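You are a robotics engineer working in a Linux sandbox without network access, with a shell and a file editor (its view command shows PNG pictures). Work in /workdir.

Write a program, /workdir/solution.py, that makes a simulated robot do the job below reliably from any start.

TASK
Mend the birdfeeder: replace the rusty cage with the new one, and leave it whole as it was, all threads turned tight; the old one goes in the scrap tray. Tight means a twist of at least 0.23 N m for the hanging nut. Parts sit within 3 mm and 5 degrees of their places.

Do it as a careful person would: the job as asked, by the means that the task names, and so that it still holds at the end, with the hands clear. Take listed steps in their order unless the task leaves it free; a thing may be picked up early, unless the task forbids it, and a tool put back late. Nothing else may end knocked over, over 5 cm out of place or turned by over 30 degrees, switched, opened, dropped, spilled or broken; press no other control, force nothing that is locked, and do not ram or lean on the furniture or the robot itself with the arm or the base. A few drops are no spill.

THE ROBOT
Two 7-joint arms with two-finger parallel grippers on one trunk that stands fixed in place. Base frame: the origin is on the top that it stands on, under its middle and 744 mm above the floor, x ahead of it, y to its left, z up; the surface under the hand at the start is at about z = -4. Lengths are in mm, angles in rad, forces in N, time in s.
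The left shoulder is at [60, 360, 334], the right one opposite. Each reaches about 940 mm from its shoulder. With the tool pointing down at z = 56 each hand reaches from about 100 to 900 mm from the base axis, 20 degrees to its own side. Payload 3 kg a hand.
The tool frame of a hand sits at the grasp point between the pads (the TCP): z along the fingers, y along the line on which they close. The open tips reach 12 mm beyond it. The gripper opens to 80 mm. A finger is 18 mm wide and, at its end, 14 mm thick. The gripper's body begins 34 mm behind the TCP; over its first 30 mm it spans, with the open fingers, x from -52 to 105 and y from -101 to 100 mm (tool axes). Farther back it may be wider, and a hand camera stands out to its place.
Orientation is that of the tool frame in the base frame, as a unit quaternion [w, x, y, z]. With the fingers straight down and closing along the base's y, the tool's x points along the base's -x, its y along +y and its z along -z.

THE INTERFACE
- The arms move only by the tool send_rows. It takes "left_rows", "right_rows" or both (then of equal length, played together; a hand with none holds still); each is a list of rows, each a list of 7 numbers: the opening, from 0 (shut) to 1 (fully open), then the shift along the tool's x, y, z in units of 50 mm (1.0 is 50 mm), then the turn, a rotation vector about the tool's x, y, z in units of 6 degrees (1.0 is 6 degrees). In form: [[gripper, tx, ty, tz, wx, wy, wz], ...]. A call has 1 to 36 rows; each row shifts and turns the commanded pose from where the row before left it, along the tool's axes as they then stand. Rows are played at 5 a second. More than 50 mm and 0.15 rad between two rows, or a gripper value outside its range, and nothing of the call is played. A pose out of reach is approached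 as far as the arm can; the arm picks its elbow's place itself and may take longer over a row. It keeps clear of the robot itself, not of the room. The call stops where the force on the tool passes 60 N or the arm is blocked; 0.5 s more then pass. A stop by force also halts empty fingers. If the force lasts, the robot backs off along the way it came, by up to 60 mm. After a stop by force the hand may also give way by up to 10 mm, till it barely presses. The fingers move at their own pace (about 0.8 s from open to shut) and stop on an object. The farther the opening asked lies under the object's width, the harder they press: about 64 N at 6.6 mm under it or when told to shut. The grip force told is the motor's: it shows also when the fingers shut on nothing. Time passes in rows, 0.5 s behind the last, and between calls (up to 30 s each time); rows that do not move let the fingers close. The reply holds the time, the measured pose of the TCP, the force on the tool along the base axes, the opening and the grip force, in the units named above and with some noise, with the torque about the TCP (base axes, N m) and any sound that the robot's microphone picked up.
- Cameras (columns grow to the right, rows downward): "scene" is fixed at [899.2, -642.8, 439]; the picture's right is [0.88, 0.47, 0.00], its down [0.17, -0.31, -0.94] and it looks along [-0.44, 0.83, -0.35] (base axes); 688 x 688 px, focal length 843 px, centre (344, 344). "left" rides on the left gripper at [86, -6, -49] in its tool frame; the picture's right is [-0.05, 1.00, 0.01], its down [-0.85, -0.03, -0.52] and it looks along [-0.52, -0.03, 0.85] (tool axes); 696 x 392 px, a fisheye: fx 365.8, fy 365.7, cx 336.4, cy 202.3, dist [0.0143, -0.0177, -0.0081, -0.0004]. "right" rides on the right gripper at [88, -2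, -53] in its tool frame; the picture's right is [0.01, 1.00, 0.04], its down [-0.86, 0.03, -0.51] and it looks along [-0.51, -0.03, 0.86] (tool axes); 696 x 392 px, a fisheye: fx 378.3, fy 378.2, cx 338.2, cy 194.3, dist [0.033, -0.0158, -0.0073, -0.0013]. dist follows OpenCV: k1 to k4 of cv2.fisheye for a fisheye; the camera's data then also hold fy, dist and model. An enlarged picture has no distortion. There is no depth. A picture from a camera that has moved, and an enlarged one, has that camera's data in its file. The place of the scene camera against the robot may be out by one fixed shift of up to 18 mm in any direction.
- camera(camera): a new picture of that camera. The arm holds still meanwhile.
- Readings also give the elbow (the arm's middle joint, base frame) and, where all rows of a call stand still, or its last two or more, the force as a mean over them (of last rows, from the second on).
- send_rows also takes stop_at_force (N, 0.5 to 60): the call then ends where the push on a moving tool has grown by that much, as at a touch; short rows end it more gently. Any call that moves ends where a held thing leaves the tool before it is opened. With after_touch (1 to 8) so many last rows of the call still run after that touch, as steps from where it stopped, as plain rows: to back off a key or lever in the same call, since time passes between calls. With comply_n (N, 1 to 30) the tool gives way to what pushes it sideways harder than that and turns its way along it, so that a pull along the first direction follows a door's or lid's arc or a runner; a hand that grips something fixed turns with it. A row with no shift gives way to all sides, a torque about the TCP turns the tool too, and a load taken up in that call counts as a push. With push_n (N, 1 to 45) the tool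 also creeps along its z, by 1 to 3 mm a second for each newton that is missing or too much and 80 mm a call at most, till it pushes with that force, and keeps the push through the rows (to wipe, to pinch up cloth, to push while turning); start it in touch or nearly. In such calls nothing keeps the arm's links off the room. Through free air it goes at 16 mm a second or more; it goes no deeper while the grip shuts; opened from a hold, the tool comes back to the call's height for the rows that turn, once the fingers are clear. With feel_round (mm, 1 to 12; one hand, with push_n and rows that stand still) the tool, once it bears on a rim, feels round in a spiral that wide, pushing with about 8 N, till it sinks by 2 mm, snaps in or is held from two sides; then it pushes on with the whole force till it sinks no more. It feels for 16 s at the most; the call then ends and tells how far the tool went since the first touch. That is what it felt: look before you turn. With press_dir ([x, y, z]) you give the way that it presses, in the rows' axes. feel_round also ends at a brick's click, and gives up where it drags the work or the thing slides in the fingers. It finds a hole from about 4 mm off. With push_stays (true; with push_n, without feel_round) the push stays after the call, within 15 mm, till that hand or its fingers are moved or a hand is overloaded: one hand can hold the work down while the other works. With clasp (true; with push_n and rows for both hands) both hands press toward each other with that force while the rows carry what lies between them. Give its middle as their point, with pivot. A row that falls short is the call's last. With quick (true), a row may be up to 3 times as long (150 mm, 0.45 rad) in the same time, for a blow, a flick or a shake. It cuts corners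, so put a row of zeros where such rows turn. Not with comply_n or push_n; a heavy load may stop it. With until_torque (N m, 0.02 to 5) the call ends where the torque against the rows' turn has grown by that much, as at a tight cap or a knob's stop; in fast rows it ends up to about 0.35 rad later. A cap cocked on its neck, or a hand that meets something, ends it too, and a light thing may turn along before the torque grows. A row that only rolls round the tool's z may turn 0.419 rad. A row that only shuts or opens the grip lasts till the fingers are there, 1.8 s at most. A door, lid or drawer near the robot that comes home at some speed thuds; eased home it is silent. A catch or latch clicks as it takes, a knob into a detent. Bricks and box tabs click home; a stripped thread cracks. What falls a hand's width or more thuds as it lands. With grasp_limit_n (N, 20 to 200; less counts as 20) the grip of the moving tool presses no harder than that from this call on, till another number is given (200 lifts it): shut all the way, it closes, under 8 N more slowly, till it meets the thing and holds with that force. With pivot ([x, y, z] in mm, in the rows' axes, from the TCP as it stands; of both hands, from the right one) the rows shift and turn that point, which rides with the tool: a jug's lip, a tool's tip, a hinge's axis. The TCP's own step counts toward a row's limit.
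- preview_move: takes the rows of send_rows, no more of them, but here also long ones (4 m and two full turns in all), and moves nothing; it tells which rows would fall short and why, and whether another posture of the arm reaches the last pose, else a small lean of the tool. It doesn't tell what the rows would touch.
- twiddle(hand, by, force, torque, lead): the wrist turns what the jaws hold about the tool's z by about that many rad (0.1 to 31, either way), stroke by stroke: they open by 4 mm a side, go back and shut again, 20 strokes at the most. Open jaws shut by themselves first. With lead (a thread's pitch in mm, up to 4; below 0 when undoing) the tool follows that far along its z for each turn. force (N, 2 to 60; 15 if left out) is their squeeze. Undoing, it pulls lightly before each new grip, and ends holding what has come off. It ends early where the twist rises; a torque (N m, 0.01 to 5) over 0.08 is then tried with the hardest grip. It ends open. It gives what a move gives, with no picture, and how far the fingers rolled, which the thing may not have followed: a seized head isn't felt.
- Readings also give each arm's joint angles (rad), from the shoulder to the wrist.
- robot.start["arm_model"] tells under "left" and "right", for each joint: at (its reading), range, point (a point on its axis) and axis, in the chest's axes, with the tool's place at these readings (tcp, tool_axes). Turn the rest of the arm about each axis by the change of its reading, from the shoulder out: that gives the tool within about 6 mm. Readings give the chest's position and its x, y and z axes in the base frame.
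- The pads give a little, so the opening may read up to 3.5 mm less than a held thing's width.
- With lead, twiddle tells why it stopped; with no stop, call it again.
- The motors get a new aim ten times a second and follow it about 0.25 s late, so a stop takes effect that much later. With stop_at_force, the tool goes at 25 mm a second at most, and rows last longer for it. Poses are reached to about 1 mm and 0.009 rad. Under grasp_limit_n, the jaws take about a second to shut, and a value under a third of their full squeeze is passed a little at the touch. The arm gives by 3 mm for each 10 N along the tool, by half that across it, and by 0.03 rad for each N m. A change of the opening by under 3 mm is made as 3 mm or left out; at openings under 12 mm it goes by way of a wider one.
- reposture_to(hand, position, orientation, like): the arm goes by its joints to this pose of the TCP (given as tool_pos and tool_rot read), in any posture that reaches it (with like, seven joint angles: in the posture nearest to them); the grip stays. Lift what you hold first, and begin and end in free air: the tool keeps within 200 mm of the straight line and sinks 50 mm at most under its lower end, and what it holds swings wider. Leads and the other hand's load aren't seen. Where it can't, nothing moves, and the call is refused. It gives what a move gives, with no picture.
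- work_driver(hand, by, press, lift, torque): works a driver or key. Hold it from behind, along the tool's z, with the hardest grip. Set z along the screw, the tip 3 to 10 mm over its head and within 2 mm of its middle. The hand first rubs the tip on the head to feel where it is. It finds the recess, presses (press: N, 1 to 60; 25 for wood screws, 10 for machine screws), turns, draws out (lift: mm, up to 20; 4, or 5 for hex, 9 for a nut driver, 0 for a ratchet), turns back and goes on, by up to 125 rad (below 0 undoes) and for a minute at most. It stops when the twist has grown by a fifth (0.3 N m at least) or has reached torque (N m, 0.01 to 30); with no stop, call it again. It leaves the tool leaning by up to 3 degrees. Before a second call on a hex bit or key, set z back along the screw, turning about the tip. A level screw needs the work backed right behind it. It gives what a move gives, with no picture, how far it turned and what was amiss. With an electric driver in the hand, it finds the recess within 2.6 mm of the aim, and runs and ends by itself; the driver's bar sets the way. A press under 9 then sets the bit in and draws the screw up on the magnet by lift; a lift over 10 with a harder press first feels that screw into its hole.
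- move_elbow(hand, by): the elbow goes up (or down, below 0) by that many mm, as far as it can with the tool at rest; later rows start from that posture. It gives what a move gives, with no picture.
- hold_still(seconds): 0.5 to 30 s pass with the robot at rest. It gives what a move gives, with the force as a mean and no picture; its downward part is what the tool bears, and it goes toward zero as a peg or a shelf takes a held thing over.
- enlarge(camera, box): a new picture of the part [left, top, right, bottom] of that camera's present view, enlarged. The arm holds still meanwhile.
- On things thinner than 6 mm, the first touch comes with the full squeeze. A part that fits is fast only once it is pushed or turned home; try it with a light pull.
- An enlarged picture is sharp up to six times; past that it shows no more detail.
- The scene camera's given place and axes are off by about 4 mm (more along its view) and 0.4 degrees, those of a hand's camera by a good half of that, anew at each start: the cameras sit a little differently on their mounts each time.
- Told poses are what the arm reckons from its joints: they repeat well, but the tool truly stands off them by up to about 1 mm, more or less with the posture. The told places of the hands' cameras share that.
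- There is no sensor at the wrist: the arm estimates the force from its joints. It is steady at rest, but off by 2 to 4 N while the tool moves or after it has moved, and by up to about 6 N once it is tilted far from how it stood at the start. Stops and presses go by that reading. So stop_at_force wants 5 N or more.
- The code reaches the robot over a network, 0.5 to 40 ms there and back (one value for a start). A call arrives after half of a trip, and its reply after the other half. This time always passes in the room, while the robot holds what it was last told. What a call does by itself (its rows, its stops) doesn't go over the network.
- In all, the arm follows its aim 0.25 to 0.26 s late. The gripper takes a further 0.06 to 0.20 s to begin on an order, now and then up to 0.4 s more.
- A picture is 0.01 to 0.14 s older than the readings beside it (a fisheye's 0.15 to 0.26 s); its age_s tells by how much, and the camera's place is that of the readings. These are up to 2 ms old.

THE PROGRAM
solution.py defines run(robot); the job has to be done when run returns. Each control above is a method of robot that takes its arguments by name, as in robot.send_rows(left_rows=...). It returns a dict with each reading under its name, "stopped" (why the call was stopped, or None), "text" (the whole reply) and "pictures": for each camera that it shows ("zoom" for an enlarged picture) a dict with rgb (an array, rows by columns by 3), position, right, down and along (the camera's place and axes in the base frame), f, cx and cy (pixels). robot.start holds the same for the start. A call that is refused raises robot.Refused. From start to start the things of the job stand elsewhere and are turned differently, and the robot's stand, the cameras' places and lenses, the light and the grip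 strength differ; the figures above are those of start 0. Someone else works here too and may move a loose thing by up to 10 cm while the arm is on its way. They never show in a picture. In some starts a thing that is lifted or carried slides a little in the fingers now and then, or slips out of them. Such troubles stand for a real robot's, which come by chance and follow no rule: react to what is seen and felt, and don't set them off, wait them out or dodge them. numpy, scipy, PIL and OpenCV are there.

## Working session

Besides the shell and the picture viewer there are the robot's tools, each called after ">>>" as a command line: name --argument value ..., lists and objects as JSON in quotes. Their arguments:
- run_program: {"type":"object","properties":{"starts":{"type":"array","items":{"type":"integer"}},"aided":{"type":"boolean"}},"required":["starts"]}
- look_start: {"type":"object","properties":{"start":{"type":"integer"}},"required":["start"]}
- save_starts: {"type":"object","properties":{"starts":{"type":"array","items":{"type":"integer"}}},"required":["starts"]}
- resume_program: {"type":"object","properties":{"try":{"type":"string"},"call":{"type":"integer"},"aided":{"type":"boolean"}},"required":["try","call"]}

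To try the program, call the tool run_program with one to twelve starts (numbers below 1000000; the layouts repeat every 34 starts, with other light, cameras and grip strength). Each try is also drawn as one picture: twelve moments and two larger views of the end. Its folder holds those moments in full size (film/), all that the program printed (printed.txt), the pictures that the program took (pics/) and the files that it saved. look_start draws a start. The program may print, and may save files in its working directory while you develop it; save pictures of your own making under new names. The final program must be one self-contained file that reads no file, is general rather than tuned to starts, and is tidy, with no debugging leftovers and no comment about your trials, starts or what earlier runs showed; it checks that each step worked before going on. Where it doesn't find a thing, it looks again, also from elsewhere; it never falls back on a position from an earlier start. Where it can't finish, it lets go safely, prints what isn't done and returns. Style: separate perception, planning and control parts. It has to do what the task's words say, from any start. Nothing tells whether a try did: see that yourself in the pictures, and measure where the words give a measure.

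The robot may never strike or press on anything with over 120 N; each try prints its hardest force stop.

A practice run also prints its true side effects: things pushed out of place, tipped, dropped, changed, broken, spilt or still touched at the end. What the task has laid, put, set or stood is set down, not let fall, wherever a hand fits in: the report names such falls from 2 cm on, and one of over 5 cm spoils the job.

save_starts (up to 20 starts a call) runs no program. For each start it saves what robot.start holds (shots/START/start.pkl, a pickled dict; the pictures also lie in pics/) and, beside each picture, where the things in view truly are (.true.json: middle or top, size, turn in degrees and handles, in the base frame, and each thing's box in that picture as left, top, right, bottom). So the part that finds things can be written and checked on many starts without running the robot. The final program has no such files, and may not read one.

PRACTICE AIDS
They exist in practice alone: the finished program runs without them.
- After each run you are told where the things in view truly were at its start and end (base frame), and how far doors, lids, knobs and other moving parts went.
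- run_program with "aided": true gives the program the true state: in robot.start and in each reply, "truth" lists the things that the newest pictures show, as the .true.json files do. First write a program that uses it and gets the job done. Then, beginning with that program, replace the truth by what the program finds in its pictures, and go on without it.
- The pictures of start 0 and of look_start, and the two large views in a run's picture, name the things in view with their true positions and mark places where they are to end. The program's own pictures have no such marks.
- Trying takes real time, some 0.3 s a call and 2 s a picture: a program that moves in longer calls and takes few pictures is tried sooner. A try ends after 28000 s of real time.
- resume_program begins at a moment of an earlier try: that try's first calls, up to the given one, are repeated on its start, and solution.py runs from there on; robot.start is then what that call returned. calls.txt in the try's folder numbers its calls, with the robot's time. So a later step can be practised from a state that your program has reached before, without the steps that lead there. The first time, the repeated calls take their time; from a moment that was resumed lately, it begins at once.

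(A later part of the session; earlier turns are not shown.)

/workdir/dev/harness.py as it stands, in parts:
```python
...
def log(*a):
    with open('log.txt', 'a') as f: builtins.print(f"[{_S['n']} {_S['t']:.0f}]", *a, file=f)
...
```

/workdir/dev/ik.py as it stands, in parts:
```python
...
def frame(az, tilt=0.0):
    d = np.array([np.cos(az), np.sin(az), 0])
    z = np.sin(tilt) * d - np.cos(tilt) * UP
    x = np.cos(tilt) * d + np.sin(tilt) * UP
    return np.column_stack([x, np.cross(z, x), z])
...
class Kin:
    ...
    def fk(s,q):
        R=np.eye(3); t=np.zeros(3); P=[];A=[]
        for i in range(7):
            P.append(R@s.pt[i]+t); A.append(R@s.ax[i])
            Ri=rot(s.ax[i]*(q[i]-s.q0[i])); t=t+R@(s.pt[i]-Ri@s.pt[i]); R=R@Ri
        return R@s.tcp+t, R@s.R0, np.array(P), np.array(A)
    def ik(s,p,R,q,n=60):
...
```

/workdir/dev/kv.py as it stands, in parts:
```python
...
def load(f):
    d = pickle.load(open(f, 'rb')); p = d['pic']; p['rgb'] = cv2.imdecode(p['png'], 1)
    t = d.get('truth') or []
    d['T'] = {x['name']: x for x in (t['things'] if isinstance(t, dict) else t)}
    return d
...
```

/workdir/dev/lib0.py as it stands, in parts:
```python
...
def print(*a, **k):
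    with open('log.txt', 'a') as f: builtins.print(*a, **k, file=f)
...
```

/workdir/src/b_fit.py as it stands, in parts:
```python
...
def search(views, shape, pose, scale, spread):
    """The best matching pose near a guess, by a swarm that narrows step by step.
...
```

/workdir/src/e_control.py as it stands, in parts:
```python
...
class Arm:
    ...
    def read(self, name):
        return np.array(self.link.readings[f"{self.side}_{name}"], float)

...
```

>>> run_program --starts '[0,1,2,3,4,5,6,8,9,7,10,17]' --aided true

```text
start 0: the program ran to its end; ended at 408 s after 335 calls; force stops 0; side effects: none; picture: runs/015_start0/film.png
truly, at the start (base frame, mm): feeder base middle [483.0, 41.0, 95.0], turned 104.0 degrees; new cage middle [463.0, 349.0, 64.0], turned -165.0 degrees; green hood middle [483.0, 41.0, 153.0], turned 104.0 degrees; hanging nut middle [483.0, 41.0, 201.0], turned -143.0 degrees; rusty cage middle [483.0, 41.0, 69.0], turned 104.0 degrees; feeder scrap top [411.0, -158.0, 8.0], turned -120.0 degrees; bird feeder leaflet middle [294.0, 213.0, 128.0], turned 85.0 degrees; scrap tray middle [411.0, -158.0, 19.0], turned -120.0 degrees; cork project board middle [428.0, 85.0, 0.0], turned 85.0 degrees
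truly, at the end (base frame, mm): feeder base middle [483.0, 42.0, 95.0], turned 105.0 degrees; new cage middle [463.0, 349.0, 64.0], turned -165.0 degrees; green hood middle [483.0, 43.0, 153.0], turned 105.0 degrees; hanging nut middle [519.0, -138.0, 18.0], turned -57.0 degrees; rusty cage middle [483.0, 42.0, 69.0], turned 105.0 degrees; feeder scrap top [398.0, -160.0, 8.0], turned -116.0 degrees; bird feeder leaflet middle [294.0, 213.0, 128.0], turned 85.0 degrees; scrap tray middle [398.0, -160.0, 19.0], turned -116.0 degrees
Trouble: the hanging nut has left the fingers.
Trouble: no hand gets at the hanging nut.
Trouble: no hand gets at the hanging nut.
Trouble: no hand gets at the hanging nut.
Trouble: no hand gets at the hanging nut.
Trouble: no hand gets at the hanging nut.
Trouble: no hand gets at the hanging nut.
Trouble: no hand gets at the hanging nut.
Trouble: no hand gets at the hanging nut.
Not done: take the hood off; take the collar off; put the rusty cage in the scrap tray; put the new cage on; put the collar on; put the hood on; put the hanging nut on; tighten the hanging nut

start 1: the program ran to its end; ended at 757 s after 566 calls; force stops 0; side effects: feeder collar was dropped, not set down; feeder rusty was dropped, not set down; feeder nut was dropped, not set down; picture: runs/015_start1/film.png
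truly, at the start (base frame, mm): feeder base middle [540.0, 56.0, 95.0], turned 136.0 degrees; new cage middle [531.0, 272.0, 65.0], turned -44.0 degrees; green hood middle [540.0, 56.0, 150.0], turned 136.0 degrees; hanging nut middle [540.0, 56.0, 196.0], turned 136.0 degrees; rusty cage middle [540.0, 56.0, 70.0], turned 136.0 degrees; feeder scrap top [418.0, -176.0, 12.0], turned 6.0 degrees; bird feeder leaflet middle [263.0, 176.0, 135.0], turned 93.0 degrees; scrap tray middle [418.0, -176.0, 22.0], turned 6.0 degrees; cork project board middle [414.0, 69.0, 3.0], turned 93.0 degrees
truly, at the end (base frame, mm): feeder base middle [531.0, 58.0, 95.0], turned 137.0 degrees; new cage middle [532.0, 58.0, 70.0], turned -44.0 degrees; green hood middle [532.0, 58.0, 150.0], turned 138.0 degrees; hanging nut middle [604.0, -97.0, 30.0], turned 22.0 degrees; rusty cage middle [428.0, -171.0, 69.0], turned 137.0 degrees; feeder scrap top [418.0, -175.0, 12.0], turned 6.0 degrees; scrap tray middle [418.0, -175.0, 22.0], turned 6.0 degrees; cork project board middle [414.0, 69.0, 3.0], turned 93.0 degrees; bird feeder leaflet middle [277.0, 185.0, 135.0], turned 92.0 degrees
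Trouble: the hanging nut has left the fingers.
Trouble: the rusty cage has left the fingers.
Trouble: the collar has left the fingers.
Trouble: the left hand did not get to [ 602. -101.  214.]: it fell short.
Trouble: the left hand did not get to [ 602. -101.  215.]: it fell short.
Trouble: the left hand did not get to [ 602. -101.  215.]: it fell short.
Trouble: the left hand did not get to [ 602. -101.  215.]: it fell short.
Trouble: the left hand did not get to [ 602. -101.  215.]: it fell short.
Trouble: the left hand did not get to [ 602. -101.  215.]: it fell short.
Trouble: the left hand did not get to [ 602. -101.  215.]: it fell short.
Trouble: the left hand did not get to [ 602. -101.  215.]: it fell short.
Not done: put the hanging nut on; tighten the hanging nut

start 2: the program ran to its end; ended at 1078 s after 806 calls; force stops 0; side effects: none; picture: runs/015_start2/film.png
truly, at the start (base frame, mm): feeder base middle [492.0, 91.0, 81.0], turned 81.0 degrees; new cage middle [534.0, 319.0, 53.0], turned 136.0 degrees; green hood middle [492.0, 91.0, 131.0], turned 81.0 degrees; hanging nut middle [492.0, 91.0, 174.0], turned 81.0 degrees; rusty cage middle [492.0, 91.0, 58.0], turned 81.0 degrees; feeder scrap top [327.0, -153.0, 4.0], turned -113.0 degrees; bird feeder leaflet middle [247.0, 248.0, 123.0], turned 75.0 degrees; scrap tray middle [327.0, -153.0, 15.0], turned -113.0 degrees; cork project board middle [363.0, 100.0, -4.0], turned 75.0 degrees
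truly, at the end (base frame, mm): feeder base middle [496.0, 92.0, 81.0], turned 83.0 degrees; new cage middle [496.0, 92.0, 58.0], turned 132.0 degrees; green hood middle [496.0, 92.0, 132.0], turned 13.0 degrees; hanging nut middle [496.0, 92.0, 174.0], turned -67.0 degrees; rusty cage middle [329.0, -152.0, 57.0], turned 87.0 degrees; feeder scrap top [327.0, -153.0, 4.0], turned -113.0 degrees; bird feeder leaflet middle [247.0, 248.0, 123.0], turned 75.0 degrees
Trouble: the collar has left the fingers.
Trouble: the rusty cage has left the fingers.
Trouble: the hood has left the fingers.
Trouble: the hanging nut has left the fingers.
The feeder is mended.

start 3: the program ran to its end; ended at 1171 s after 915 calls; force stops 0; side effects: feeder rusty was dropped, not set down; picture: runs/015_start3/film.png
truly, at the start (base frame, mm): feeder base middle [532.0, 112.0, 86.0], turned 42.0 degrees; new cage middle [501.0, 266.0, 56.0], turned 165.0 degrees; green hood middle [532.0, 112.0, 141.0], turned 42.0 degrees; hanging nut middle [532.0, 112.0, 189.0], turned -128.0 degrees; rusty cage middle [532.0, 112.0, 61.0], turned 42.0 degrees; feeder scrap top [343.0, -182.0, 3.0], turned 157.0 degrees; bird feeder leaflet middle [323.0, 221.0, 122.0], turned 73.0 degrees
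truly, at the end (base frame, mm): feeder base middle [530.0, 113.0, 86.0], turned 35.0 degrees; new cage middle [529.0, 113.0, 61.0], turned 159.0 degrees; green hood middle [530.0, 113.0, 141.0], turned 36.0 degrees; hanging nut middle [530.0, 113.0, 187.0], turned -59.0 degrees; rusty cage middle [345.0, -182.0, 60.0], turned 159.0 degrees; feeder scrap top [343.0, -182.0, 3.0], turned 157.0 degrees; bird feeder leaflet middle [323.0, 221.0, 122.0], turned 73.0 degrees
Trouble: the collar has left the fingers.
Trouble: the rusty cage has left the fingers.
Trouble: the rusty cage is not where it should be.
Trouble: the rusty cage is not where it should be.
Trouble: the rusty cage is not where it should be.
Trouble: the hanging nut has left the fingers.
Trouble: no hand gets at the hanging nut.
Trouble: no hand gets at the hanging nut.
The feeder is mended.

start 4: the program ran to its end; ended at 452 s after 365 calls; force stops 0; side effects: none; picture: runs/015_start4/film.png
truly, at the start (base frame, mm): feeder base middle [572.0, 47.0, 89.0], turned 62.0 degrees; new cage middle [519.0, 251.0, 59.0], turned 67.0 degrees; green hood middle [572.0, 47.0, 143.0], turned 62.0 degrees; hanging nut middle [572.0, 47.0, 189.0], turned 128.0 degrees; rusty cage middle [572.0, 47.0, 64.0], turned 62.0 degrees; feeder scrap top [417.0, -217.0, 6.0], turned 173.0 degrees; bird feeder leaflet middle [358.0, 175.0, 130.0], turned 76.0 degrees; scrap tray middle [417.0, -217.0, 17.0], turned 173.0 degrees; cork project board middle [469.0, 29.0, -2.0], turned 76.0 degrees
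truly, at the end (base frame, mm): feeder base middle [570.0, 49.0, 89.0], turned 63.0 degrees; new cage middle [519.0, 252.0, 59.0], turned 67.0 degrees; green hood middle [571.0, 49.0, 143.0], turned 63.0 degrees; hanging nut middle [546.0, -81.0, 25.0], turned -167.0 degrees; rusty cage middle [570.0, 49.0, 64.0], turned 63.0 degrees; feeder scrap top [404.0, -272.0, 6.0], turned 146.0 degrees; bird feeder leaflet middle [358.0, 176.0, 130.0], turned 76.0 degrees; scrap tray middle [404.0, -272.0, 17.0], turned 146.0 degrees
Trouble: the hanging nut has left the fingers.
Trouble: no hand gets at the hanging nut.
Trouble: no hand gets at the hanging nut.
Trouble: no hand gets at the hanging nut.
Trouble: no hand gets at the hanging nut.
Trouble: no hand gets at the hanging nut.
Trouble: no hand gets at the hanging nut.
Trouble: no hand gets at the hanging nut.
Not done: take the hood off; take the collar off; put the rusty cage in the scrap tray; put the new cage on; put the collar on; put the hood on; put the hanging nut on; tighten the hanging nut

start 5: the program ran to its end; ended at 964 s after 766 calls; force stops 0; side effects: none; picture: runs/015_start5/film.png
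truly, at the start (base frame, mm): feeder base middle [542.0, -40.0, 85.0], turned 104.0 degrees; new cage middle [544.0, 269.0, 57.0], turned -6.0 degrees; green hood middle [542.0, -40.0, 135.0], turned 104.0 degrees; hanging nut middle [542.0, -40.0, 178.0], turned -78.0 degrees; rusty cage middle [542.0, -40.0, 62.0], turned 104.0 degrees; feeder scrap top [488.0, -239.0, 9.0], turned -99.0 degrees; scrap tray middle [488.0, -239.0, 19.0], turned -99.0 degrees; cork project board middle [466.0, 27.0, 0.0], turned 90.0 degrees
truly, at the end (base frame, mm): feeder base middle [542.0, -37.0, 85.0], turned 94.0 degrees; new cage middle [543.0, -37.0, 62.0], turned -28.0 degrees; green hood middle [542.0, -37.0, 135.0], turned 71.0 degrees; hanging nut middle [542.0, -37.0, 177.0], turned 30.0 degrees; rusty cage middle [489.0, -238.0, 61.0], turned 113.0 degrees; feeder scrap top [488.0, -239.0, 9.0], turned -99.0 degrees; scrap tray middle [488.0, -239.0, 19.0], turned -99.0 degrees; bird feeder leaflet middle [322.0, 139.0, 130.0], turned 90.0 degrees; cork project board middle [466.0, 27.0, 0.0], turned 90.0 degrees
Trouble: the collar has left the fingers.
Trouble: the new cage has left the fingers.
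Trouble: the right hand did not get to [526. -34. 195.]: it fell short.
Trouble: the right hand did not get to [527. -33. 226.]: it fell short.
The feeder is mended.

start 6: the program ran to its end; ended at 679 s after 550 calls; force stops 0; side effects: feeder rusty was dropped, not set down; feeder nut was dropped, not set down; picture: runs/015_start6/film.png
truly, at the start (base frame, mm): feeder base middle [560.0, 81.0, 89.0], turned 80.0 degrees; new cage middle [446.0, 273.0, 59.0], turned -143.0 degrees; green hood middle [560.0, 81.0, 143.0], turned 80.0 degrees; hanging nut middle [560.0, 81.0, 188.0], turned -75.0 degrees; rusty cage middle [560.0, 81.0, 64.0], turned 80.0 degrees; feeder scrap top [459.0, -208.0, 7.0], turned -70.0 degrees; scrap tray middle [459.0, -208.0, 17.0], turned -70.0 degrees; cork project board middle [437.0, 27.0, -1.0], turned 93.0 degrees; bird feeder leaflet middle [279.0, 132.0, 133.0], turned 93.0 degrees
truly, at the end (base frame, mm): feeder base middle [542.0, 89.0, 89.0], turned 93.0 degrees; new cage middle [446.0, 273.0, 59.0], turned -143.0 degrees; green collar middle [629.0, -36.0, 14.0], turned 93.0 degrees; green hood middle [589.0, 280.0, 25.0], turned 93.0 degrees; hanging nut middle [535.0, -47.0, 25.0], turned 85.0 degrees; rusty cage middle [445.0, -1.0, 31.0], turned -15.0 degrees; feeder scrap top [459.0, -208.0, 7.0], turned -70.0 degrees; bird feeder leaflet middle [279.0, 133.0, 133.0], turned 93.0 degrees; scrap tray middle [459.0, -208.0, 17.0], turned -70.0 degrees
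Trouble: the hanging nut has left the fingers.
Trouble: the rusty cage has left the fingers.
Trouble: no hand gets at the rusty cage.
Trouble: no hand gets at the rusty cage.
Trouble: no hand gets at the rusty cage.
Trouble: no hand gets at the rusty cage.
Trouble: no hand gets at the rusty cage.
Trouble: no hand gets at the rusty cage.
Trouble: no hand gets at the rusty cage.
Not done: put the rusty cage in the scrap tray; put the new cage on; put the collar on; put the hood on; put the hanging nut on; tighten the hanging nut

start 8: the program ran to its end; ended at 640 s after 483 calls; force stops 0; side effects: feeder collar was dropped, not set down; picture: runs/015_start8/film.png
truly, at the start (base frame, mm): feeder base middle [504.0, 52.0, 90.0], turned 71.0 degrees; new cage middle [429.0, 222.0, 59.0], turned 64.0 degrees; green hood middle [504.0, 52.0, 147.0], turned 72.0 degrees; hanging nut middle [504.0, 52.0, 196.0], turned 18.0 degrees; rusty cage middle [504.0, 52.0, 64.0], turned 72.0 degrees; feeder scrap top [426.0, -235.0, 4.0], turned -83.0 degrees; bird feeder leaflet middle [281.0, 170.0, 124.0], turned 86.0 degrees; scrap tray middle [426.0, -235.0, 15.0], turned -83.0 degrees; cork project board middle [421.0, 43.0, -5.0], turned 86.0 degrees
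truly, at the end (base frame, mm): feeder base middle [503.0, 53.0, 90.0], turned 73.0 degrees; new cage middle [404.0, 309.0, 29.0], turned 0.0 degrees; green collar middle [578.0, -175.0, 11.0], turned 72.0 degrees; green hood middle [581.0, 241.0, 23.0], turned 72.0 degrees; hanging nut middle [541.0, -84.0, 23.0], turned -80.0 degrees; rusty cage middle [427.0, -231.0, 63.0], turned 113.0 degrees; feeder scrap top [426.0, -235.0, 4.0], turned -83.0 degrees; bird feeder leaflet middle [281.0, 170.0, 124.0], turned 86.0 degrees; scrap tray middle [426.0, -235.0, 15.0], turned -83.0 degrees
Trouble: the collar has left the fingers.
Trouble: the new cage has left the fingers.
Trouble: no hand gets at the new cage.
Trouble: no hand gets at the new cage.
Trouble: no hand gets at the new cage.
Trouble: no hand gets at the new cage.
Trouble: no hand gets at the new cage.
Trouble: no hand gets at the new cage.
Trouble: the new cage is not where it should be.
Not done: put the new cage on; put the collar on; put the hood on; put the hanging nut on; tighten the hanging nut

start 9: the program ran to its end; ended at 400 s after 330 calls; force stops 0; side effects: none; picture: runs/015_start9/film.png
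truly, at the start (base frame, mm): feeder base middle [496.0, 66.0, 83.0], turned 58.0 degrees; new cage middle [465.0, 195.0, 56.0], turned 108.0 degrees; green hood middle [496.0, 66.0, 132.0], turned 58.0 degrees; hanging nut middle [496.0, 66.0, 173.0], turned 4.0 degrees; rusty cage middle [496.0, 66.0, 60.0], turned 58.0 degrees; feeder scrap top [434.0, -211.0, 9.0], turned -101.0 degrees; scrap tray middle [434.0, -211.0, 20.0], turned -101.0 degrees; bird feeder leaflet middle [316.0, 181.0, 136.0], turned 82.0 degrees; cork project board middle [443.0, 45.0, 0.0], turned 82.0 degrees
truly, at the end (base frame, mm): feeder base middle [492.0, 63.0, 83.0], turned 60.0 degrees; new cage middle [465.0, 195.0, 56.0], turned 108.0 degrees; green hood middle [492.0, 63.0, 132.0], turned 58.0 degrees; hanging nut middle [562.0, 28.0, 13.0], turned -6.0 degrees; rusty cage middle [492.0, 63.0, 60.0], turned 60.0 degrees; feeder scrap top [434.0, -211.0, 9.0], turned -101.0 degrees; bird feeder leaflet middle [316.0, 181.0, 136.0], turned 82.0 degrees; scrap tray middle [434.0, -211.0, 20.0], turned -101.0 degrees
Trouble: the hanging nut has left the fingers.
Trouble: no hand gets at the hanging nut.
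Trouble: no hand gets at the hanging nut.
Trouble: no hand gets at the hanging nut.
Trouble: no hand gets at the hanging nut.
Trouble: no hand gets at the hanging nut.
Trouble: no hand gets at the hanging nut.
Trouble: no hand gets at the hanging nut.
Trouble: no hand gets at the hanging nut.
Not done: take the hood off; take the collar off; put the rusty cage in the scrap tray; put the new cage on; put the collar on; put the hood on; put the hanging nut on; tighten the hanging nut

start 7: the program ran to its end; ended at 839 s after 653 calls; force stops 0; side effects: none; picture: runs/015_start7/film.png
truly, at the start (base frame, mm): feeder base middle [577.0, 114.0, 90.0], turned 50.0 degrees; new cage middle [530.0, 295.0, 59.0], turned 41.0 degrees; green hood middle [577.0, 114.0, 146.0], turned 50.0 degrees; hanging nut middle [577.0, 114.0, 194.0], turned -50.0 degrees; rusty cage middle [577.0, 114.0, 64.0], turned 50.0 degrees; feeder scrap top [452.0, -130.0, 4.0], turned 79.0 degrees; bird feeder leaflet middle [294.0, 244.0, 126.0], turned 87.0 degrees; scrap tray middle [452.0, -130.0, 15.0], turned 79.0 degrees
truly, at the end (base frame, mm): feeder base middle [580.0, 115.0, 90.0], turned 48.0 degrees; new cage middle [581.0, 114.0, 64.0], turned 38.0 degrees; green hood middle [580.0, 115.0, 146.0], turned 46.0 degrees; hanging nut middle [580.0, 115.0, 192.0], turned -109.0 degrees; rusty cage middle [451.0, -127.0, 63.0], turned 51.0 degrees; feeder scrap top [452.0, -130.0, 4.0], turned 79.0 degrees; bird feeder leaflet middle [294.0, 245.0, 126.0], turned 87.0 degrees; scrap tray middle [452.0, -130.0, 15.0], turned 79.0 degrees
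Trouble: the hood has left the fingers.
The feeder is mended.

start 10: the program ran to its end; ended at 458 s after 409 calls; force stops 0; side effects: none; picture: runs/015_start10/film.png
truly, at the start (base frame, mm): feeder base middle [555.0, 18.0, 88.0], turned 30.0 degrees; new cage middle [559.0, 243.0, 58.0], turned 15.0 degrees; green hood middle [555.0, 18.0, 141.0], turned 30.0 degrees; hanging nut middle [555.0, 18.0, 186.0], turned 30.0 degrees; rusty cage middle [555.0, 18.0, 63.0], turned 30.0 degrees; feeder scrap top [382.0, -187.0, 6.0], turned -95.0 degrees; bird feeder leaflet middle [321.0, 217.0, 130.0], turned 78.0 degrees; cork project board middle [439.0, 74.0, -2.0], turned 78.0 degrees; scrap tray middle [382.0, -187.0, 16.0], turned -95.0 degrees
truly, at the end (base frame, mm): feeder base middle [552.0, 20.0, 88.0], turned 33.0 degrees; new cage middle [559.0, 243.0, 58.0], turned 15.0 degrees; green hood middle [551.0, 20.0, 142.0], turned 33.0 degrees; hanging nut middle [517.0, -49.0, 17.0], turned 40.0 degrees; rusty cage middle [552.0, 21.0, 63.0], turned 33.0 degrees; feeder scrap top [382.0, -187.0, 6.0], turned -95.0 degrees; bird feeder leaflet middle [321.0, 217.0, 130.0], turned 78.0 degrees; scrap tray middle [382.0, -187.0, 16.0], turned -95.0 degrees
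Trouble: the hanging nut has left the fingers.
Trouble: no hand gets at the hanging nut.
Trouble: no hand gets at the hanging nut.
Trouble: no hand gets at the hanging nut.
Trouble: no hand gets at the hanging nut.
Trouble: no hand gets at the hanging nut.
Trouble: no hand gets at the hanging nut.
Trouble: no hand gets at the hanging nut.
Trouble: no hand gets at the hanging nut.
Not done: take the hood off; take the collar off; put the rusty cage in the scrap tray; put the new cage on; put the collar on; put the hood on; put the hanging nut on; tighten the hanging nut

start 17: the program ran to its end; ended at 801 s after 632 calls; force stops 0; side effects: none; picture: runs/015_start17/film.png
truly, at the start (base frame, mm): feeder base middle [507.0, 88.0, 84.0], turned 86.0 degrees; new cage middle [486.0, 249.0, 56.0], turned 175.0 degrees; green hood middle [507.0, 88.0, 134.0], turned 86.0 degrees; hanging nut middle [507.0, 88.0, 176.0], turned -131.0 degrees; rusty cage middle [507.0, 88.0, 61.0], turned 86.0 degrees; feeder scrap top [448.0, -155.0, 8.0], turned 105.0 degrees; scrap tray middle [448.0, -155.0, 19.0], turned 105.0 degrees; bird feeder leaflet middle [261.0, 237.0, 133.0], turned 93.0 degrees; cork project board middle [416.0, 126.0, -1.0], turned 93.0 degrees
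truly, at the end (base frame, mm): feeder base middle [513.0, 93.0, 84.0], turned 83.0 degrees; new cage middle [512.0, 93.0, 61.0], turned 165.0 degrees; green hood middle [513.0, 93.0, 134.0], turned 64.0 degrees; hanging nut middle [513.0, 93.0, 176.0], turned -59.0 degrees; rusty cage middle [448.0, -155.0, 60.0], turned 93.0 degrees; feeder scrap top [448.0, -155.0, 8.0], turned 105.0 degrees; scrap tray middle [448.0, -155.0, 19.0], turned 105.0 degrees; bird feeder leaflet middle [261.0, 237.0, 133.0], turned 93.0 degrees
Trouble: the hood is not where it should be.
The feeder is mended.
```

```bash
cd /workdir && for k in 0 4 9 10 6 8; do echo "== $k"; grep -E "INJECT|left the fingers|truth|tumbled|rescue|likely|setting_down" -A0 runs/015_start$k/log.txt | grep -v "^--" | grep -v tumbled | cut -c1-150 | awk '!s[substr($0,index($0,"]"))]++' | grep -v likely | head -14; done
```

```text
== 0
[233 306] INJECT ('hanging nut', 1, 'x', 0.3) [509.2   4.4 206.9]
[235 308] ! lower Trouble('the hanging nut has left the fingers')
[235 308] ! set_down Trouble('the hanging nut has left the fingers')
[235 308] ! park Trouble('the hanging nut has left the fingers')
[241 315]    truth hanging nut [483.0, 43.0, 218.0] -> [519.0, -138.0, 18.0] tilt 90
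[241 315]    truth scrap tray [411.0, -158.0, 19.0] -> [398.0, -160.0, 19.0] tilt 0
== 4
[239 310] INJECT ('hanging nut', 1, 'x', 0.15) [565.2  28.7 273. ]
[241 313] ! lower Trouble('the hanging nut has left the fingers')
[241 313] ! set_down Trouble('the hanging nut has left the fingers')
[241 313] ! park Trouble('the hanging nut has left the fingers')
[247 319]    truth hanging nut [570.0, 49.0, 207.0] -> [396.0, -168.0, 15.0] tilt 90
[247 319]    truth scrap tray [417.0, -217.0, 17.0] -> [404.0, -272.0, 17.0] tilt 0
[257 328] < rescue_grip right [ 394.5 -152.3   18.5] az 276 tilt -5 reach True touch 0 crowd 3
[271 347] < setting_down [555.1 -90.9  20.9] az 135 tilt 55 lean 31
[283 368]    truth hanging nut [396.0, -168.0, 27.0] -> [546.0, -81.0, 25.0] tilt 38
== 9
[228 297] INJECT ('hanging nut', 1, 'x', 0.5) [511.9   2.2 181. ]
[230 300] ! lower Trouble('the hanging nut has left the fingers')
[230 300] ! set_down Trouble('the hanging nut has left the fingers')
[230 300] ! park Trouble('the hanging nut has left the fingers')
[236 307]    truth hanging nut [492.0, 62.0, 190.0] -> [562.0, 28.0, 13.0] tilt 112
== 10
[229 305] ! lower Trouble('the hanging nut has left the fingers')
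[229 305] ! set_down Trouble('the hanging nut has left the fingers')
[229 305] ! park Trouble('the hanging nut has left the fingers')
[235 312]    truth hanging nut [551.0, 21.0, 203.0] -> [517.0, -49.0, 17.0] tilt 87
== 6
[261 349] INJECT ('hanging nut', 1, 'd', 0.3) [536.3 -47.6 142.5]
[263 352] ! lower Trouble('the hanging nut has left the fingers')
[263 352] ! set_down Trouble('the hanging nut has left the fingers')
[263 352] ! park Trouble('the hanging nut has left the fingers')
[269 359]    truth hanging nut [544.0, 91.0, 208.0] -> [535.0, -47.0, 25.0] tilt 0
[303 404]    truth green hood [544.0, 90.0, 143.0] -> [588.0, 281.0, 41.0] tilt 0
[335 444]    truth green collar [543.0, 90.0, 124.0] -> [628.0, -37.0, 28.0] tilt 0
[360 478] INJECT ('rusty cage', 1, 'x', 0.3) [517.2   0.3 195.2]
[362 481] ! lower Trouble('the rusty cage has left the fingers')
[362 481] ! set_down Trouble('the rusty cage has left the fingers')
[362 481] ! scrap Trouble('the rusty cage has left the fingers')
[368 488]    truth rusty cage [541.0, 89.0, 64.0] -> [445.0, -1.0, 31.0] tilt 90
== 8
[221 295]    truth hanging nut [503.0, 52.0, 213.0] -> [541.0, -85.0, 36.0] tilt 0
[251 333]    truth green hood [503.0, 53.0, 147.0] -> [581.0, 240.0, 38.0] tilt 0
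[282 374] INJECT ('collar', 1, 'd', 0.4) [ 585.  -172.5  126.7]
[284 377] ! lower Trouble('the collar has left the fingers')
[284 377] ! set_down Trouble('the collar has left the fingers')
[284 377] ! park Trouble('the collar has left the fingers')
[290 384]    truth green collar [503.0, 53.0, 127.0] -> [578.0, -175.0, 11.0] tilt 0
[315 419]    truth rusty cage [503.0, 53.0, 64.0] -> [426.0, -230.0, 76.0] tilt 0
[349 460] INJECT ('new cage', 1, 'u', 0.8) [428.5 220.8 163.8]
[351 463] ! lower Trouble('the new cage has left the fingers')
[351 463] ! put_over_rod Trouble('the new cage has left the fingers')
[351 463] ! fit_on Trouble('the new cage has left the fingers')
[357 471]    truth new cage [429.0, 222.0, 59.0] -> [404.0, 309.0, 29.0] tilt 90
[477 628] < rescue_grip left [738.1 106.5  83.6] az 267 tilt -35 reach True touch 0 crowd 0
```

```bash
cd /workdir && cat > dev/tum.py <<'EOF'
import sys,re,glob
for d in sys.argv[1:]:
    L=open(d+'/log.txt').read().split('\n'); out=[]; seen=set()
    for i,l in enumerate(L):
        if ' fit' in l and ('tumbled' in L[i-1] or '> find' in L[i-1]):
            m=re.search(r'fit(\d+) (.*) v\d \[(.*?)\] lean (\S+) q (\S+) (?:err \[(.*?)\] tilt (\S+))?',l)
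            e=sum(float(x)**2 for x in m[6].split())**.5 if m[6] else -1
            key=(m[2],m[7],round(e/15),round(float(m[4])/10))
            if key in seen: continue
            seen.add(key); out.append(f"#{m[1]} {m[2].split()[0][:4]}{'R' if '> find' in L[i-1] else ''} {float(m[4]):.0f}/{m[7] and m[7][:-2]} e{e:.0f} q{m[5][1:]}")
    print(d[-7:],' | '.join(out))
EOF
python3 dev/tum.py runs/015_start*
```

```text
_start0 #8 new 0/ e6 q.74 | #9 new 0/ e10 q.79 | #45 hangR 10/ e253 q.11 | #46 hang 89/ e6 q.86 | #49 hangR 5/ e252 q.12
_start1 #8 new 0/ e3 q.87 | #45 hangR 1/ e186 q.11 | #46 hang 0/ e4 q.77 | #77 rustR 5/ e128 q.09 | #78 rust 0/ e10 q.81 | #112 collR 1/ e235 q.27 | #113 coll 0/ e7 q.02
start10 #8 new 0/ e4 q.73 | #43 hangR 6/ e180 q.12 | #44 hang 17/ e13 q.57 | #45 hang 0/ e18 q.00 | #46 hang 11/ e395 q.25 | #47 hang 0/ e381 q.00 | #48 hang 31/ e14 q.55 | #49 hang 0/ e45 q.00 | #57 hang 0/ e340 q.00 | #65 hang 86/ e424 q.27 | #75 hang 0/ e85 q.00 | #79 hangR 4/ e180 q.11 | #82 hang 78/ e399 q.24 | #92 hang 95/ e430 q.25 | #100 hang 167/ e390 q.32
start17 #8 new 0/ e2 q.88 | #111 hoodR 7/ e252 q.29 | #112 hood 0/ e2 q.06
_start2 #8 new 1/ e4 q.84 | #64 collR 3/ e2 q.81 | #85 rustR 2/ e2 q.56 | #132 hoodR 4/ e137 q.37 | #133 hood 10/ e11 q.90 | #143 hoodR 8/ e242 q.31 | #144 hood 0/ e2 q.07 | #159 hangR 2/ e253 q.11 | #160 hang 90/ e2 q.73 | #169 hangR 1/ e205 q.13 | #170 hang 0/ e7 q.61
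_start3 #8 new 0/ e3 q.87 | #61 collR 4/ e232 q.28 | #62 coll 16/ e6 q.88 | #73 collR 0/ e193 q.24 | #74 coll 0/ e2 q.81 | #82 rustR 4/ e640 q.09 | #83 rust 71/ e323 q.45 | #84 rust 40/ e366 q.48 | #85 rust 19/ e277 q.35 | #86 rust 51/ e324 q.46 | #87 rust 73/ e288 q.47 | #88 rust 49/ e321 q.44 | #89 rust 38/ e328 q.35 | #97 rust 86/ e286 q.53 | #98 rust 86/ e334 q.51 | #99 rust 44/ e93 q.68 | #100 rust 79/ e305 q.45 | #109 rust 96/ e316 q.44 | #110 rust 40/ e375 q.47 | #111 rust 0/ e330 q.00 | #112 rust 75/ e353 q.48 | #115 rust 40/ e76 q.62 | #123 rust 71/ e313 q.45 | #125 rust 20/ e278 q.32 | #126 rust 75/ e357 q.47 | #128 rust 74/ e300 q.38 | #129 rust 76/ e52 q.67 | #143 rust 88/ e21 q.69 | #154 rustR 3/ e232 q.10 | #155 rust 0/ e7 q.85 | #191 collR 1/ e179 q.28 | #218 hangR 2/ e213 q.12 | #219 hang 0/ e2 q.66 | #220 hang 78/ e19 q.42 | #221 hang 19/ e364 q.24 | #222 hang 91/ e386 q.25 | #224 hang 76/ e25 q.41 | #230 hang 50/ e366 q.24 | #231 hang 67/ e389 q.24 | #234 hang 0/ e312 q.00 | #238 hangR 5/ e218 q.12 | #241 hang 101/ e356 q.24 | #242 hang 106/ e377 q.26 | #243 hang 0/ e110 q.00
_start4 #8 new 0/ e2 q.83 | #43 hangR 2/ e321 q.12 | #44 hang 90/ e8 q.65 | #45 hang 91/ e1 q.87 | #53 hangR 4/ e204 q.11 | #54 hang 38/ e2 q.90 | #73 hangR 5/ e204 q.13
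_start5 #8 new 0/ e8 q.82 | #61 collR 5/ e169 q.31 | #62 coll 0/ e2 q.96 | #84 newR 1/ e2 q.72 | #108 collR 2/ e173 q.31 | #143 hangR 6/ e256 q.16 | #144 hang 0/ e2 q.88
_start6 #8 new 0/ e5 q.86 | #45 hangR 2/ e210 q.14 | #46 hang 0/ e2 q.70 | #47 hang 86/ e23 q.31 | #48 hang 70/ e372 q.28 | #49 hang 100/ e404 q.27 | #51 hang 98/ e22 q.35 | #82 rustR 5/ e138 q.09 | #83 rust 94/ e13 q.56 | #84 rust 90/ e4 q.73 | #87 rust 0/ e150 q.00 | #88 rust 61/ e124 q.61 | #89 rust 0/ e239 q.00 | #90 rust 74/ e39 q.38 | #91 rust 28/ e56 q.40 | #97 rustR 6/ e138 q.08 | #101 rust 63/ e107 q.50 | #103 rust 0/ e162 q.00 | #104 rust 104/ e156 q.45 | #130 rust 93/ e68 q.50 | #131 rust 53/ e44 q.60 | #135 rust 107/ e153 q.43 | #142 rust 96/ e18 q.53 | #162 rust 0/ e308 q.00
_start7 #8 new 0/ e11 q.88 | #107 hoodR 6/ e341 q.27 | #108 hood 0/ e2 q.00
_start8 #8 new 0/ e8 q.85 | #64 collR 5/ e266 q.29 | #65 coll 0/ e5 q.03 | #86 newR 2/ e277 q.09 | #87 new 91/ e4 q.71 | #97 new 66/ e355 q.38 | #98 new 109/ e398 q.37 | #100 new 72/ e122 q.43 | #101 new 0/ e462 q.00 | #102 new 40/ e465 q.54 | #111 new 54/ e744 q.35 | #112 new 85/ e113 q.49 | #113 new 38/ e159 q.40 | #114 new 60/ e359 q.00 | #122 newR 2/ e278 q.09 | #149 new 68/ e372 q.81
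_start9 #8 new 0/ e6 q.86 | #42 hangR 4/1 e175 q.11 | #43 hang 112/1 e2 q.94 | #46 hangR 4/1 e171 q.13
```

```bash
cd /workdir && f() { grep -vE "survey|feeder v|likely_places|tumbled at|working_grip|v[246] .* err .*tilt 0$|! (lower|set_down|put_over)" runs/015_start$1/log.txt | awk -v a=$2 -v b=$3 '{n=substr($1,2)+0} n>=a&&n<=b' | cut -c1-135; }; grep -nE "INJECT|> scrap|> fit_on|stand_up|leaflet" runs/015_start1/log.txt | cut -c1-110 | head -14; f 1 345 402; echo; f 1 440 480;
```

```text
92:[261 348] INJECT ('hanging nut', 1, 'x', 0.7) [549.5 -39.6 202.9]
149:[336 439] > scrap rusty cage
157:[349 460] INJECT ('rusty cage', 1, 'x', 0.5) [474.8 -59.9 202.5]
175:[365 479] > scrap rusty cage
200:[398 517] > fit_on new cage
226:[434 573] > fit_on collar
235:[450 597] INJECT ('collar', 2, 'x', 0.6) [556.7 110.  202.7]
252:[466 615] > fit_on collar
276:[502 666] > fit_on hood
299:[537 712] > stand_up hanging nut
[345 452]    fit71 rusty cage v1 [531.8  56.8  14.5] lean 0.0 q 0.76 err [-0.2  0.8  1.1] tilt 0
[347 455] > set_down
[347 455] > lower
[349 460] INJECT ('rusty cage', 1, 'x', 0.5) [474.8 -59.9 202.5]
[350 462]    text ['heard: thud']
[351 464] ! scrap Trouble('the rusty cage has left the fingers')
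[357 471]    truth rusty cage [532.0, 56.0, 70.0] -> [475.0, -60.0, 65.0] tilt 0
[359 472]    fit76 hanging nut v2 [547.5 -39.9   7. ] lean 0.0 q 0.60 err [ 0.5 -1.9 -0.8] tilt 0 yaw 1 by 137.0
[359 472] > find rusty cage
[365 479]    fit78 rusty cage v1 [475.3 -63.6  18. ] lean 0.0 q 0.81 err [ 0.3 -3.6  9.6] tilt 0
[365 479] > scrap rusty cage
[365 479] > pick rusty cage
[370 487]    fit79 rusty cage v1 [474.1 -60.3  12.4] lean 0.0 q 0.69 err [-0.9 -0.3  4. ] tilt 0
[374 492]    fit80 rusty cage v1 [474.  -60.1  12. ] lean 0.0 q 0.69 err [-1.  -0.1  3.6] tilt 0
[376 495] > set_down
[376 495] > lower
[379 499] > check_hold
[381 500]    truth rusty cage [475.0, -60.0, 65.0] -> [420.0, -175.0, 79.0] tilt 0
[381 500]    fit81 rusty cage v1 [ 419.8 -175.6   22.4] lean 0.2 q 0.83 err [-0.3 -0.4  0. ] tilt 0
[381 500]    fit82 rusty cage v1 [ 419.8 -175.6   22.4] lean 0.2 q 0.83 err [-0.3 -0.4  0. ] tilt 0
[381 500]    fit83 rusty cage v1 [ 419.8 -175.7   22.3] lean 0.2 q 0.83 err [-0.3 -0.5 -0.1] tilt 0
[388 509] < lower 0.75
[388 509] > let_go
[392 512]    truth rusty cage [420.0, -175.0, 79.0] -> [428.0, -171.0, 69.0] tilt 0
[392 512]    fit84 rusty cage v1 [ 427.9 -171.7   13.7] lean 2.3 q 0.66 err [-1.9 -2.2  1.2] tilt 0
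[398 517]    fit90 hanging nut v2 [547.3 -40.3   7.5] lean 0.0 q 0.60 err [ 0.3 -2.3 -0.3] tilt 0 yaw 1 by 137.0
[398 517] > fit_on new cage
[402 524]    fit91 feeder base v1 [532.5  55.9   7.8] lean 0.0 q 0.89 err [ 0.5 -0.1  0.2] tilt 0
[402 524] > pick new cage

[442 584]    fit105 collar v1 [592.1 192.5   7.6] lean 0.0 q 1.17 err [ 0.1  0.5 -0. ] tilt 0
[446 589]    fit106 collar v1 [592.1 192.5   8.1] lean 0.0 q 0.88 err [0.1 0.5 0.5] tilt 0
[448 592] > put_over_rod
[448 592] > lower
[450 597] INJECT ('collar', 2, 'x', 0.6) [556.7 110.  202.7]
[452 600] ! fit_on Trouble('the collar has left the fingers')
[458 607]    truth green collar [592.0, 192.0, 19.0] -> [594.0, 252.0, 19.0] tilt 0
[460 608]    fit111 hanging nut v2 [547.  -40.7   8.3] lean 0.0 q 0.54 err [ 0.  -2.7  0.5] tilt 0 yaw 0 by 137.0
[460 608] > find collar
[466 615]    fit113 collar v1 [592.4 251.1  14.7] lean 0.0 q 1.02 err [-1.6 -0.9  7.1] tilt 0
[466 615] > fit_on collar
[470 623]    fit114 feeder base v1 [532.4  56.4   8. ] lean 0.0 q 0.77 err [ 0.4 -0.6  0.4] tilt 0
[470 623] > pick collar
[475 628]    fit115 collar v1 [593.2 251.2   9.9] lean 0.0 q 1.15 err [-0.8 -0.8  2.2] tilt 0
[479 633]    fit116 collar v1 [593.3 251.5   9.5] lean 0.0 q 0.91 err [-0.7 -0.5  1.9] tilt 0
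```

View /workdir/runs/015_start1/film.png

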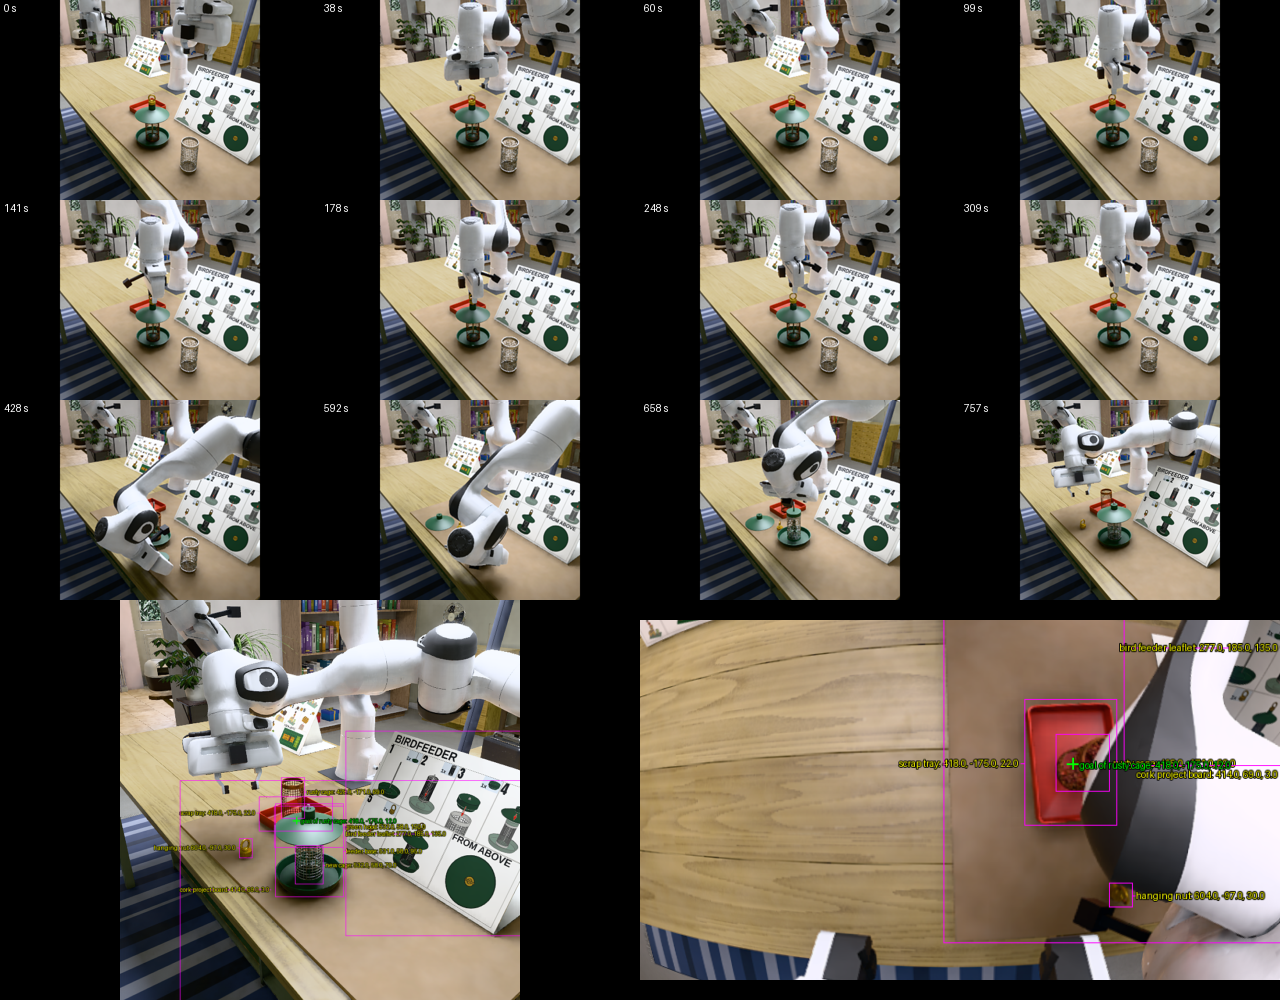

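```bash
cd /workdir && f() { grep -vE "survey|feeder v|likely_places|tumbled at|v[246] .* err .*tilt 0$|! (lower|set_down|put_over)" runs/015_start$1/log.txt | awk -v a=$2 -v b=$3 '{n=substr($1,2)+0} n>=a&&n<=b' | cut -c1-135; }; m() { awk -v a=$2 -v b=$3 '$1>=a&&$1<=b' runs/015_start$1/moves.txt | cut -c1-170; }; m 1 387 391; f 1 490 497; f 1 537 560 | head -12; echo; grep -h "heard" runs/015_start{1,3}/log.txt; grep -n "INJECT\|fell short" runs/015_start{3,5}/log.txt | cut -c1-140; grep -B12 -m1 "fell short" runs/015_start5/log.txt | cut -c1-135; grep -l "dropped" runs/01[34]_*/printed.txt
```

```text
387 507.8 right 7 {'stop_at_force': 6} [421.8, -179.2, 123.5] [-0.2, -1.1, 2.0] [0.0, 0.0, 0.12] 57.8 33.1 stopped in row 4 (right hand): the force on the tool changed by
388 508.7 right 2 {} [421.8, -179.2, 123.5] [-0.3, -1.1, 1.5] [0.02, -0.01, 0.11] 57.8 32.4 None
389 510.1 right 2 {} [421.8, -179.3, 123.4] [-0.5, -0.5, 1.2] [0.09, 0.01, 0.07] 79.8 0.0 None
390 511.4 right 4 {} [421.2, -179.2, 178.5] [-0.6, -0.2, -0.3] [-0.04, 0.08, 0.02] 79.8 0.1 None
391 512.1 right 1 {} [421.3, -179.1, 179.0] [-0.3, -0.5, -0.1] [-0.05, 0.12, 0.06] 79.8 0.1 None
[491 655] < lower -0.09
[491 655] > leave_on_rod
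[491 655] > let_go
[495 658]    fit120 collar v1 [532.   55.5 119.7] lean 0.5 q 1.04 err [-0.1  0.5  1.1] tilt 0
[537 712]    fit134 hanging nut v2 [546.1 -41.9  13.1] lean 0.0 q 0.82 err [-0.9 -3.9  5.3] tilt 0 yaw 2 by 137.0
[537 712] < working_grip right [546.9 -40.4  25.9] az 270 tilt 0 reach True touch 65 crowd 83
[537 712] > stand_up hanging nut
[537 712] < rescue_grip left [547.2 -41.6  27.4] az 285 tilt -25 reach True touch 0 crowd 11
[537 712] > pick hanging nut
[543 725]    fit135 hanging nut v1 [547.3 -39.2   8.2] lean 0.0 q 1.06 err [ 0.3 -1.2  0.4] tilt 0 yaw 2 by 137.0
[545 730]    text ['the left forearm leant on something, up to 48 N', 'hardest press of base, trunk or arm so far: 48 N']
[546 731]    text ['the left forearm leant on something, up to 48 N', 'hardest press of base, trunk or arm so far: 48 N']
[547 731]    fit136 hanging nut v1 [547.1 -39.3   7.8] lean 0.0 q 0.98 err [ 0.1 -1.3  0. ] tilt 0 yaw 2 by 137.0
[548 732]    text ['the left forearm leant on something, up to 49 N', 'hardest press of base, trunk or arm so far: 48 N']
[549 733]    text ['the left forearm leant on something, up to 45 N', 'hardest press of base, trunk or arm so far: 48 N']
[549 733] > put_aside

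[262 350]    text ['heard: thud']
[350 462]    text ['heard: thud']
[245 311]    text ['heard: thud']
[306 396]    text ['heard: thud, thud']
runs/015_start3/log.txt:111:[244 310] INJECT ('collar', 1, 'x', 0.25) [543.7  88.3 195. ]
runs/015_start3/log.txt:159:[305 394] INJECT ('rusty cage', 1, 'x', 0.9) [ 361.4 -151.8  193.5]
runs/015_start5/log.txt:113:[258 333] INJECT ('collar', 1, 'x', 0.9) [491.1  97.  185.3]
runs/015_start5/log.txt:163:[325 425] INJECT ('new cage', 1, 'd', 0.5) [528.5 -34.4 183.6]
runs/015_start5/log.txt:286:[498 662] INJECT ('hanging nut', 2, 'd', 0.5) [527.7 -33.1 188.2]
runs/015_start5/log.txt:287:[502 667] ! lower Trouble('the right hand did not get to [526. -34. 195.]: it fell short')
runs/015_start5/log.txt:288:[502 667] ! put_over_rod Trouble('the right hand did not get to [526. -34. 195.]: it fell short')
runs/015_start5/log.txt:289:[502 667] ! start_nut Trouble('the right hand did not get to [526. -34. 195.]: it fell short')
runs/015_start5/log.txt:296:[505 669] ! put_aside Trouble('the right hand did not get to [527. -33. 226.]: it fell short')
[479 636] < working_grip right [ 629.  -140.6   20.1] az 285 tilt 0 reach True touch 0 crowd 0
[479 636] > start_nut hanging nut
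[479 636] < working_grip right [ 629.  -140.6   20.1] az 285 tilt 0 reach True touch 0 crowd 0
[479 636] > pick hanging nut
[485 646]    fit131 hanging nut v1 [ 629.3 -140.4    5.7] lean 0.0 q 1.04 err [ 0.3 -0.4  1.1] tilt 0 yaw 0 by 113.0
[489 651]    fit132 hanging nut v1 [ 629.1 -140.9    5.4] lean 0.0 q 0.99 err [ 0.1 -0.9  0.8] tilt 0 yaw 1 by 113.0
[495 661]    truth hanging nut [629.0, -140.0, 25.0] -> [527.0, -33.0, 210.0] tilt 1
[495 661]    fit133 hood v1 [526.6 -33.4 115.4] lean 0.0 q 0.92 err [-0.4  0.6  1.4] tilt 0
[497 662]    fit134 rod v1 [527.  -33.8   5.5] lean 0.0 q 0.61 err [-0.   0.2  0.6] tilt 0
[497 662] > put_over_rod
[497 662] > lower
[498 662] INJECT ('hanging nut', 2, 'd', 0.5) [527.7 -33.1 188.2]
[502 667] ! lower Trouble('the right hand did not get to [526. -34. 195.]: it fell short')
```

```bash
cd /workdir && grep -E "setting_down|leant" runs/015_start*/log.txt | cut -c10-110 | awk '!s[$1 $3 $4 $5]++' | awk -F: '/leant/{if(l[$1]++>1)next}1' ; cat > dev/t15.py <<'EOF'
from ik import *
np.set_printoptions(precision=2,suppress=True,linewidth=150)
st=pickle.load(open('shots/1/start.pkl','rb')); m=st['arm_model']['left']
print(np.array(m['range']).T); print(np.array(m['point']).T.round()); print(m['at'])
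K=Kin(m,np.array(st['chest position']))
for p,az,t in (((547,-41,27),285,-25),((547,-41,120),285,-25)):
    q=K.q0
    for k in np.linspace(0.1,1,10): q,o=K.ik(K.tcp*(1-k)+k*np.array(p),frame(np.radians(180+(az-180)*k),np.radians(t)*k),q,10)
    print(q,o,K.fk(q)[2][[3,4]].round().ravel())
EOF
cd /workdir; PYTHONPATH=dev python3 dev/t15.py; sed -n 543,545p runs/015_start1/calls.txt | cut -c1-300
```

```text
start1/log.txt:[545 730]    text ['the left forearm leant on something, up to 48 N', 'hardest press o
start1/log.txt:[546 731]    text ['the left forearm leant on something, up to 48 N', 'hardest press o
start1/log.txt:[551 734] < setting_down [ 603.6 -100.7   36.7] az 255 tilt -25 lean 1
start2/log.txt:[497 666] < setting_down [489.9 314.8  46.5] az 195 tilt 15 lean 0
start2/log.txt:[596 805] < setting_down [460.5 -43.4  21.9] az 285 tilt -20 lean 15
start3/log.txt:[274 344] < setting_down [436.6 -15.1  29.7] az 285 tilt -0 lean 0
start3/log.txt:[452 581] < setting_down [ 555.9 -111.   126.2] az 210 tilt -30 lean 2
start3/log.txt:[553 721] < setting_down [609.1   3.8  30.6] az 195 tilt 20 lean 2
start4/log.txt:[271 347] < setting_down [555.1 -90.9  20.9] az 135 tilt 55 lean 31
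start5/log.txt:[387 513] < setting_down [652.3  33.7  31.9] az 255 tilt 50 lean 0
start5/log.txt:[504 667] < setting_down [ 636.  -208.2   51.6] az 240 tilt 0 lean 2
start5/log.txt:[507 670] < setting_down [ 635.8 -208.9   52.6] az 240 tilt -0 lean 1
543 725.4 s enlarge
544 726.4 s send_rows
545 729.9 s send_rowsTraceback (most recent call last):
  File "/workdir/dev/t15.py", line 1, in <module>
    from ik import *
  File "/workdir/dev/ik.py", line 10, in <module>
    import cv2
ModuleNotFoundError: No module named 'cv2'
```

```bash
cd /workdir; python3 dev/t15.py; grep -B6 -A3 "stand_up" runs/015_start5/log.txt | cut -c1-140
```

```text
[[-2.86 -1.73 -2.86  0.1  -2.86 -0.58 -3.65]
 [ 2.86  1.73  2.86  3.04  2.86  3.12  2.08]]
[[ 60.  60. -46.  28. 407. 407. 492.]
 [360. 360. 370. 349. 253. 253. 233.]
 [  0.   0. 297. 325. 279. 279. 172.]]
[0.09058, -0.34523, 0.17314, 2.23996, 0.06144, 1.2425, 0.23422]
[ 1.54  1.39 -1.16  1.43  0.93  1.41  2.06] False [ 145.   45.  357.  487. -104.  234.]
[ 1.59  1.27 -1.26  1.47  0.84  1.52  2.06] False [ 133.   49.  402.  486. -106.  327.]
[373 495]    fit93 feeder base v2 [527.8 -32.8   1.8] lean 0.0 q 0.64 err [-0.2  1.2 -3.2] tilt 0
[373 495]    fit94 rusty cage v2 [ 487.4 -238.1    9.5] lean 0.0 q 0.61 err [-0.6 -0.1  0.3] tilt 0
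[373 495]    fit95 hood v2 [607.2 147.3   6.1] lean 0.0 q 0.84 err [-0.8 -0.7  1. ] tilt 0
[373 495]    fit96 collar v2 [489.7  97.1   4.9] lean 0.0 q 0.82 err [-1.3  0.1  0.3] tilt 0
[373 495]    fit97 hanging nut v2 [ 626.8 -140.4    4.3] lean 0.0 q 0.65 err [-2.2 -0.4 -0.3] tilt 0 yaw -9 by 113.0
[373 495] < working_grip left [491.7  98.5  28.1] az 200 tilt 45 reach True touch 1 crowd 3
[373 495] > stand_up collar
[373 495] < rescue_grip left [491.9  98.4  27.4] az 195 tilt 50 reach True touch 0 crowd 3
[373 495] > pick collar
[379 505]    fit98 collar v1 [491.   97.6   5.4] lean 0.0 q 1.18 err [-0.   0.6  0.9] tilt 0
```

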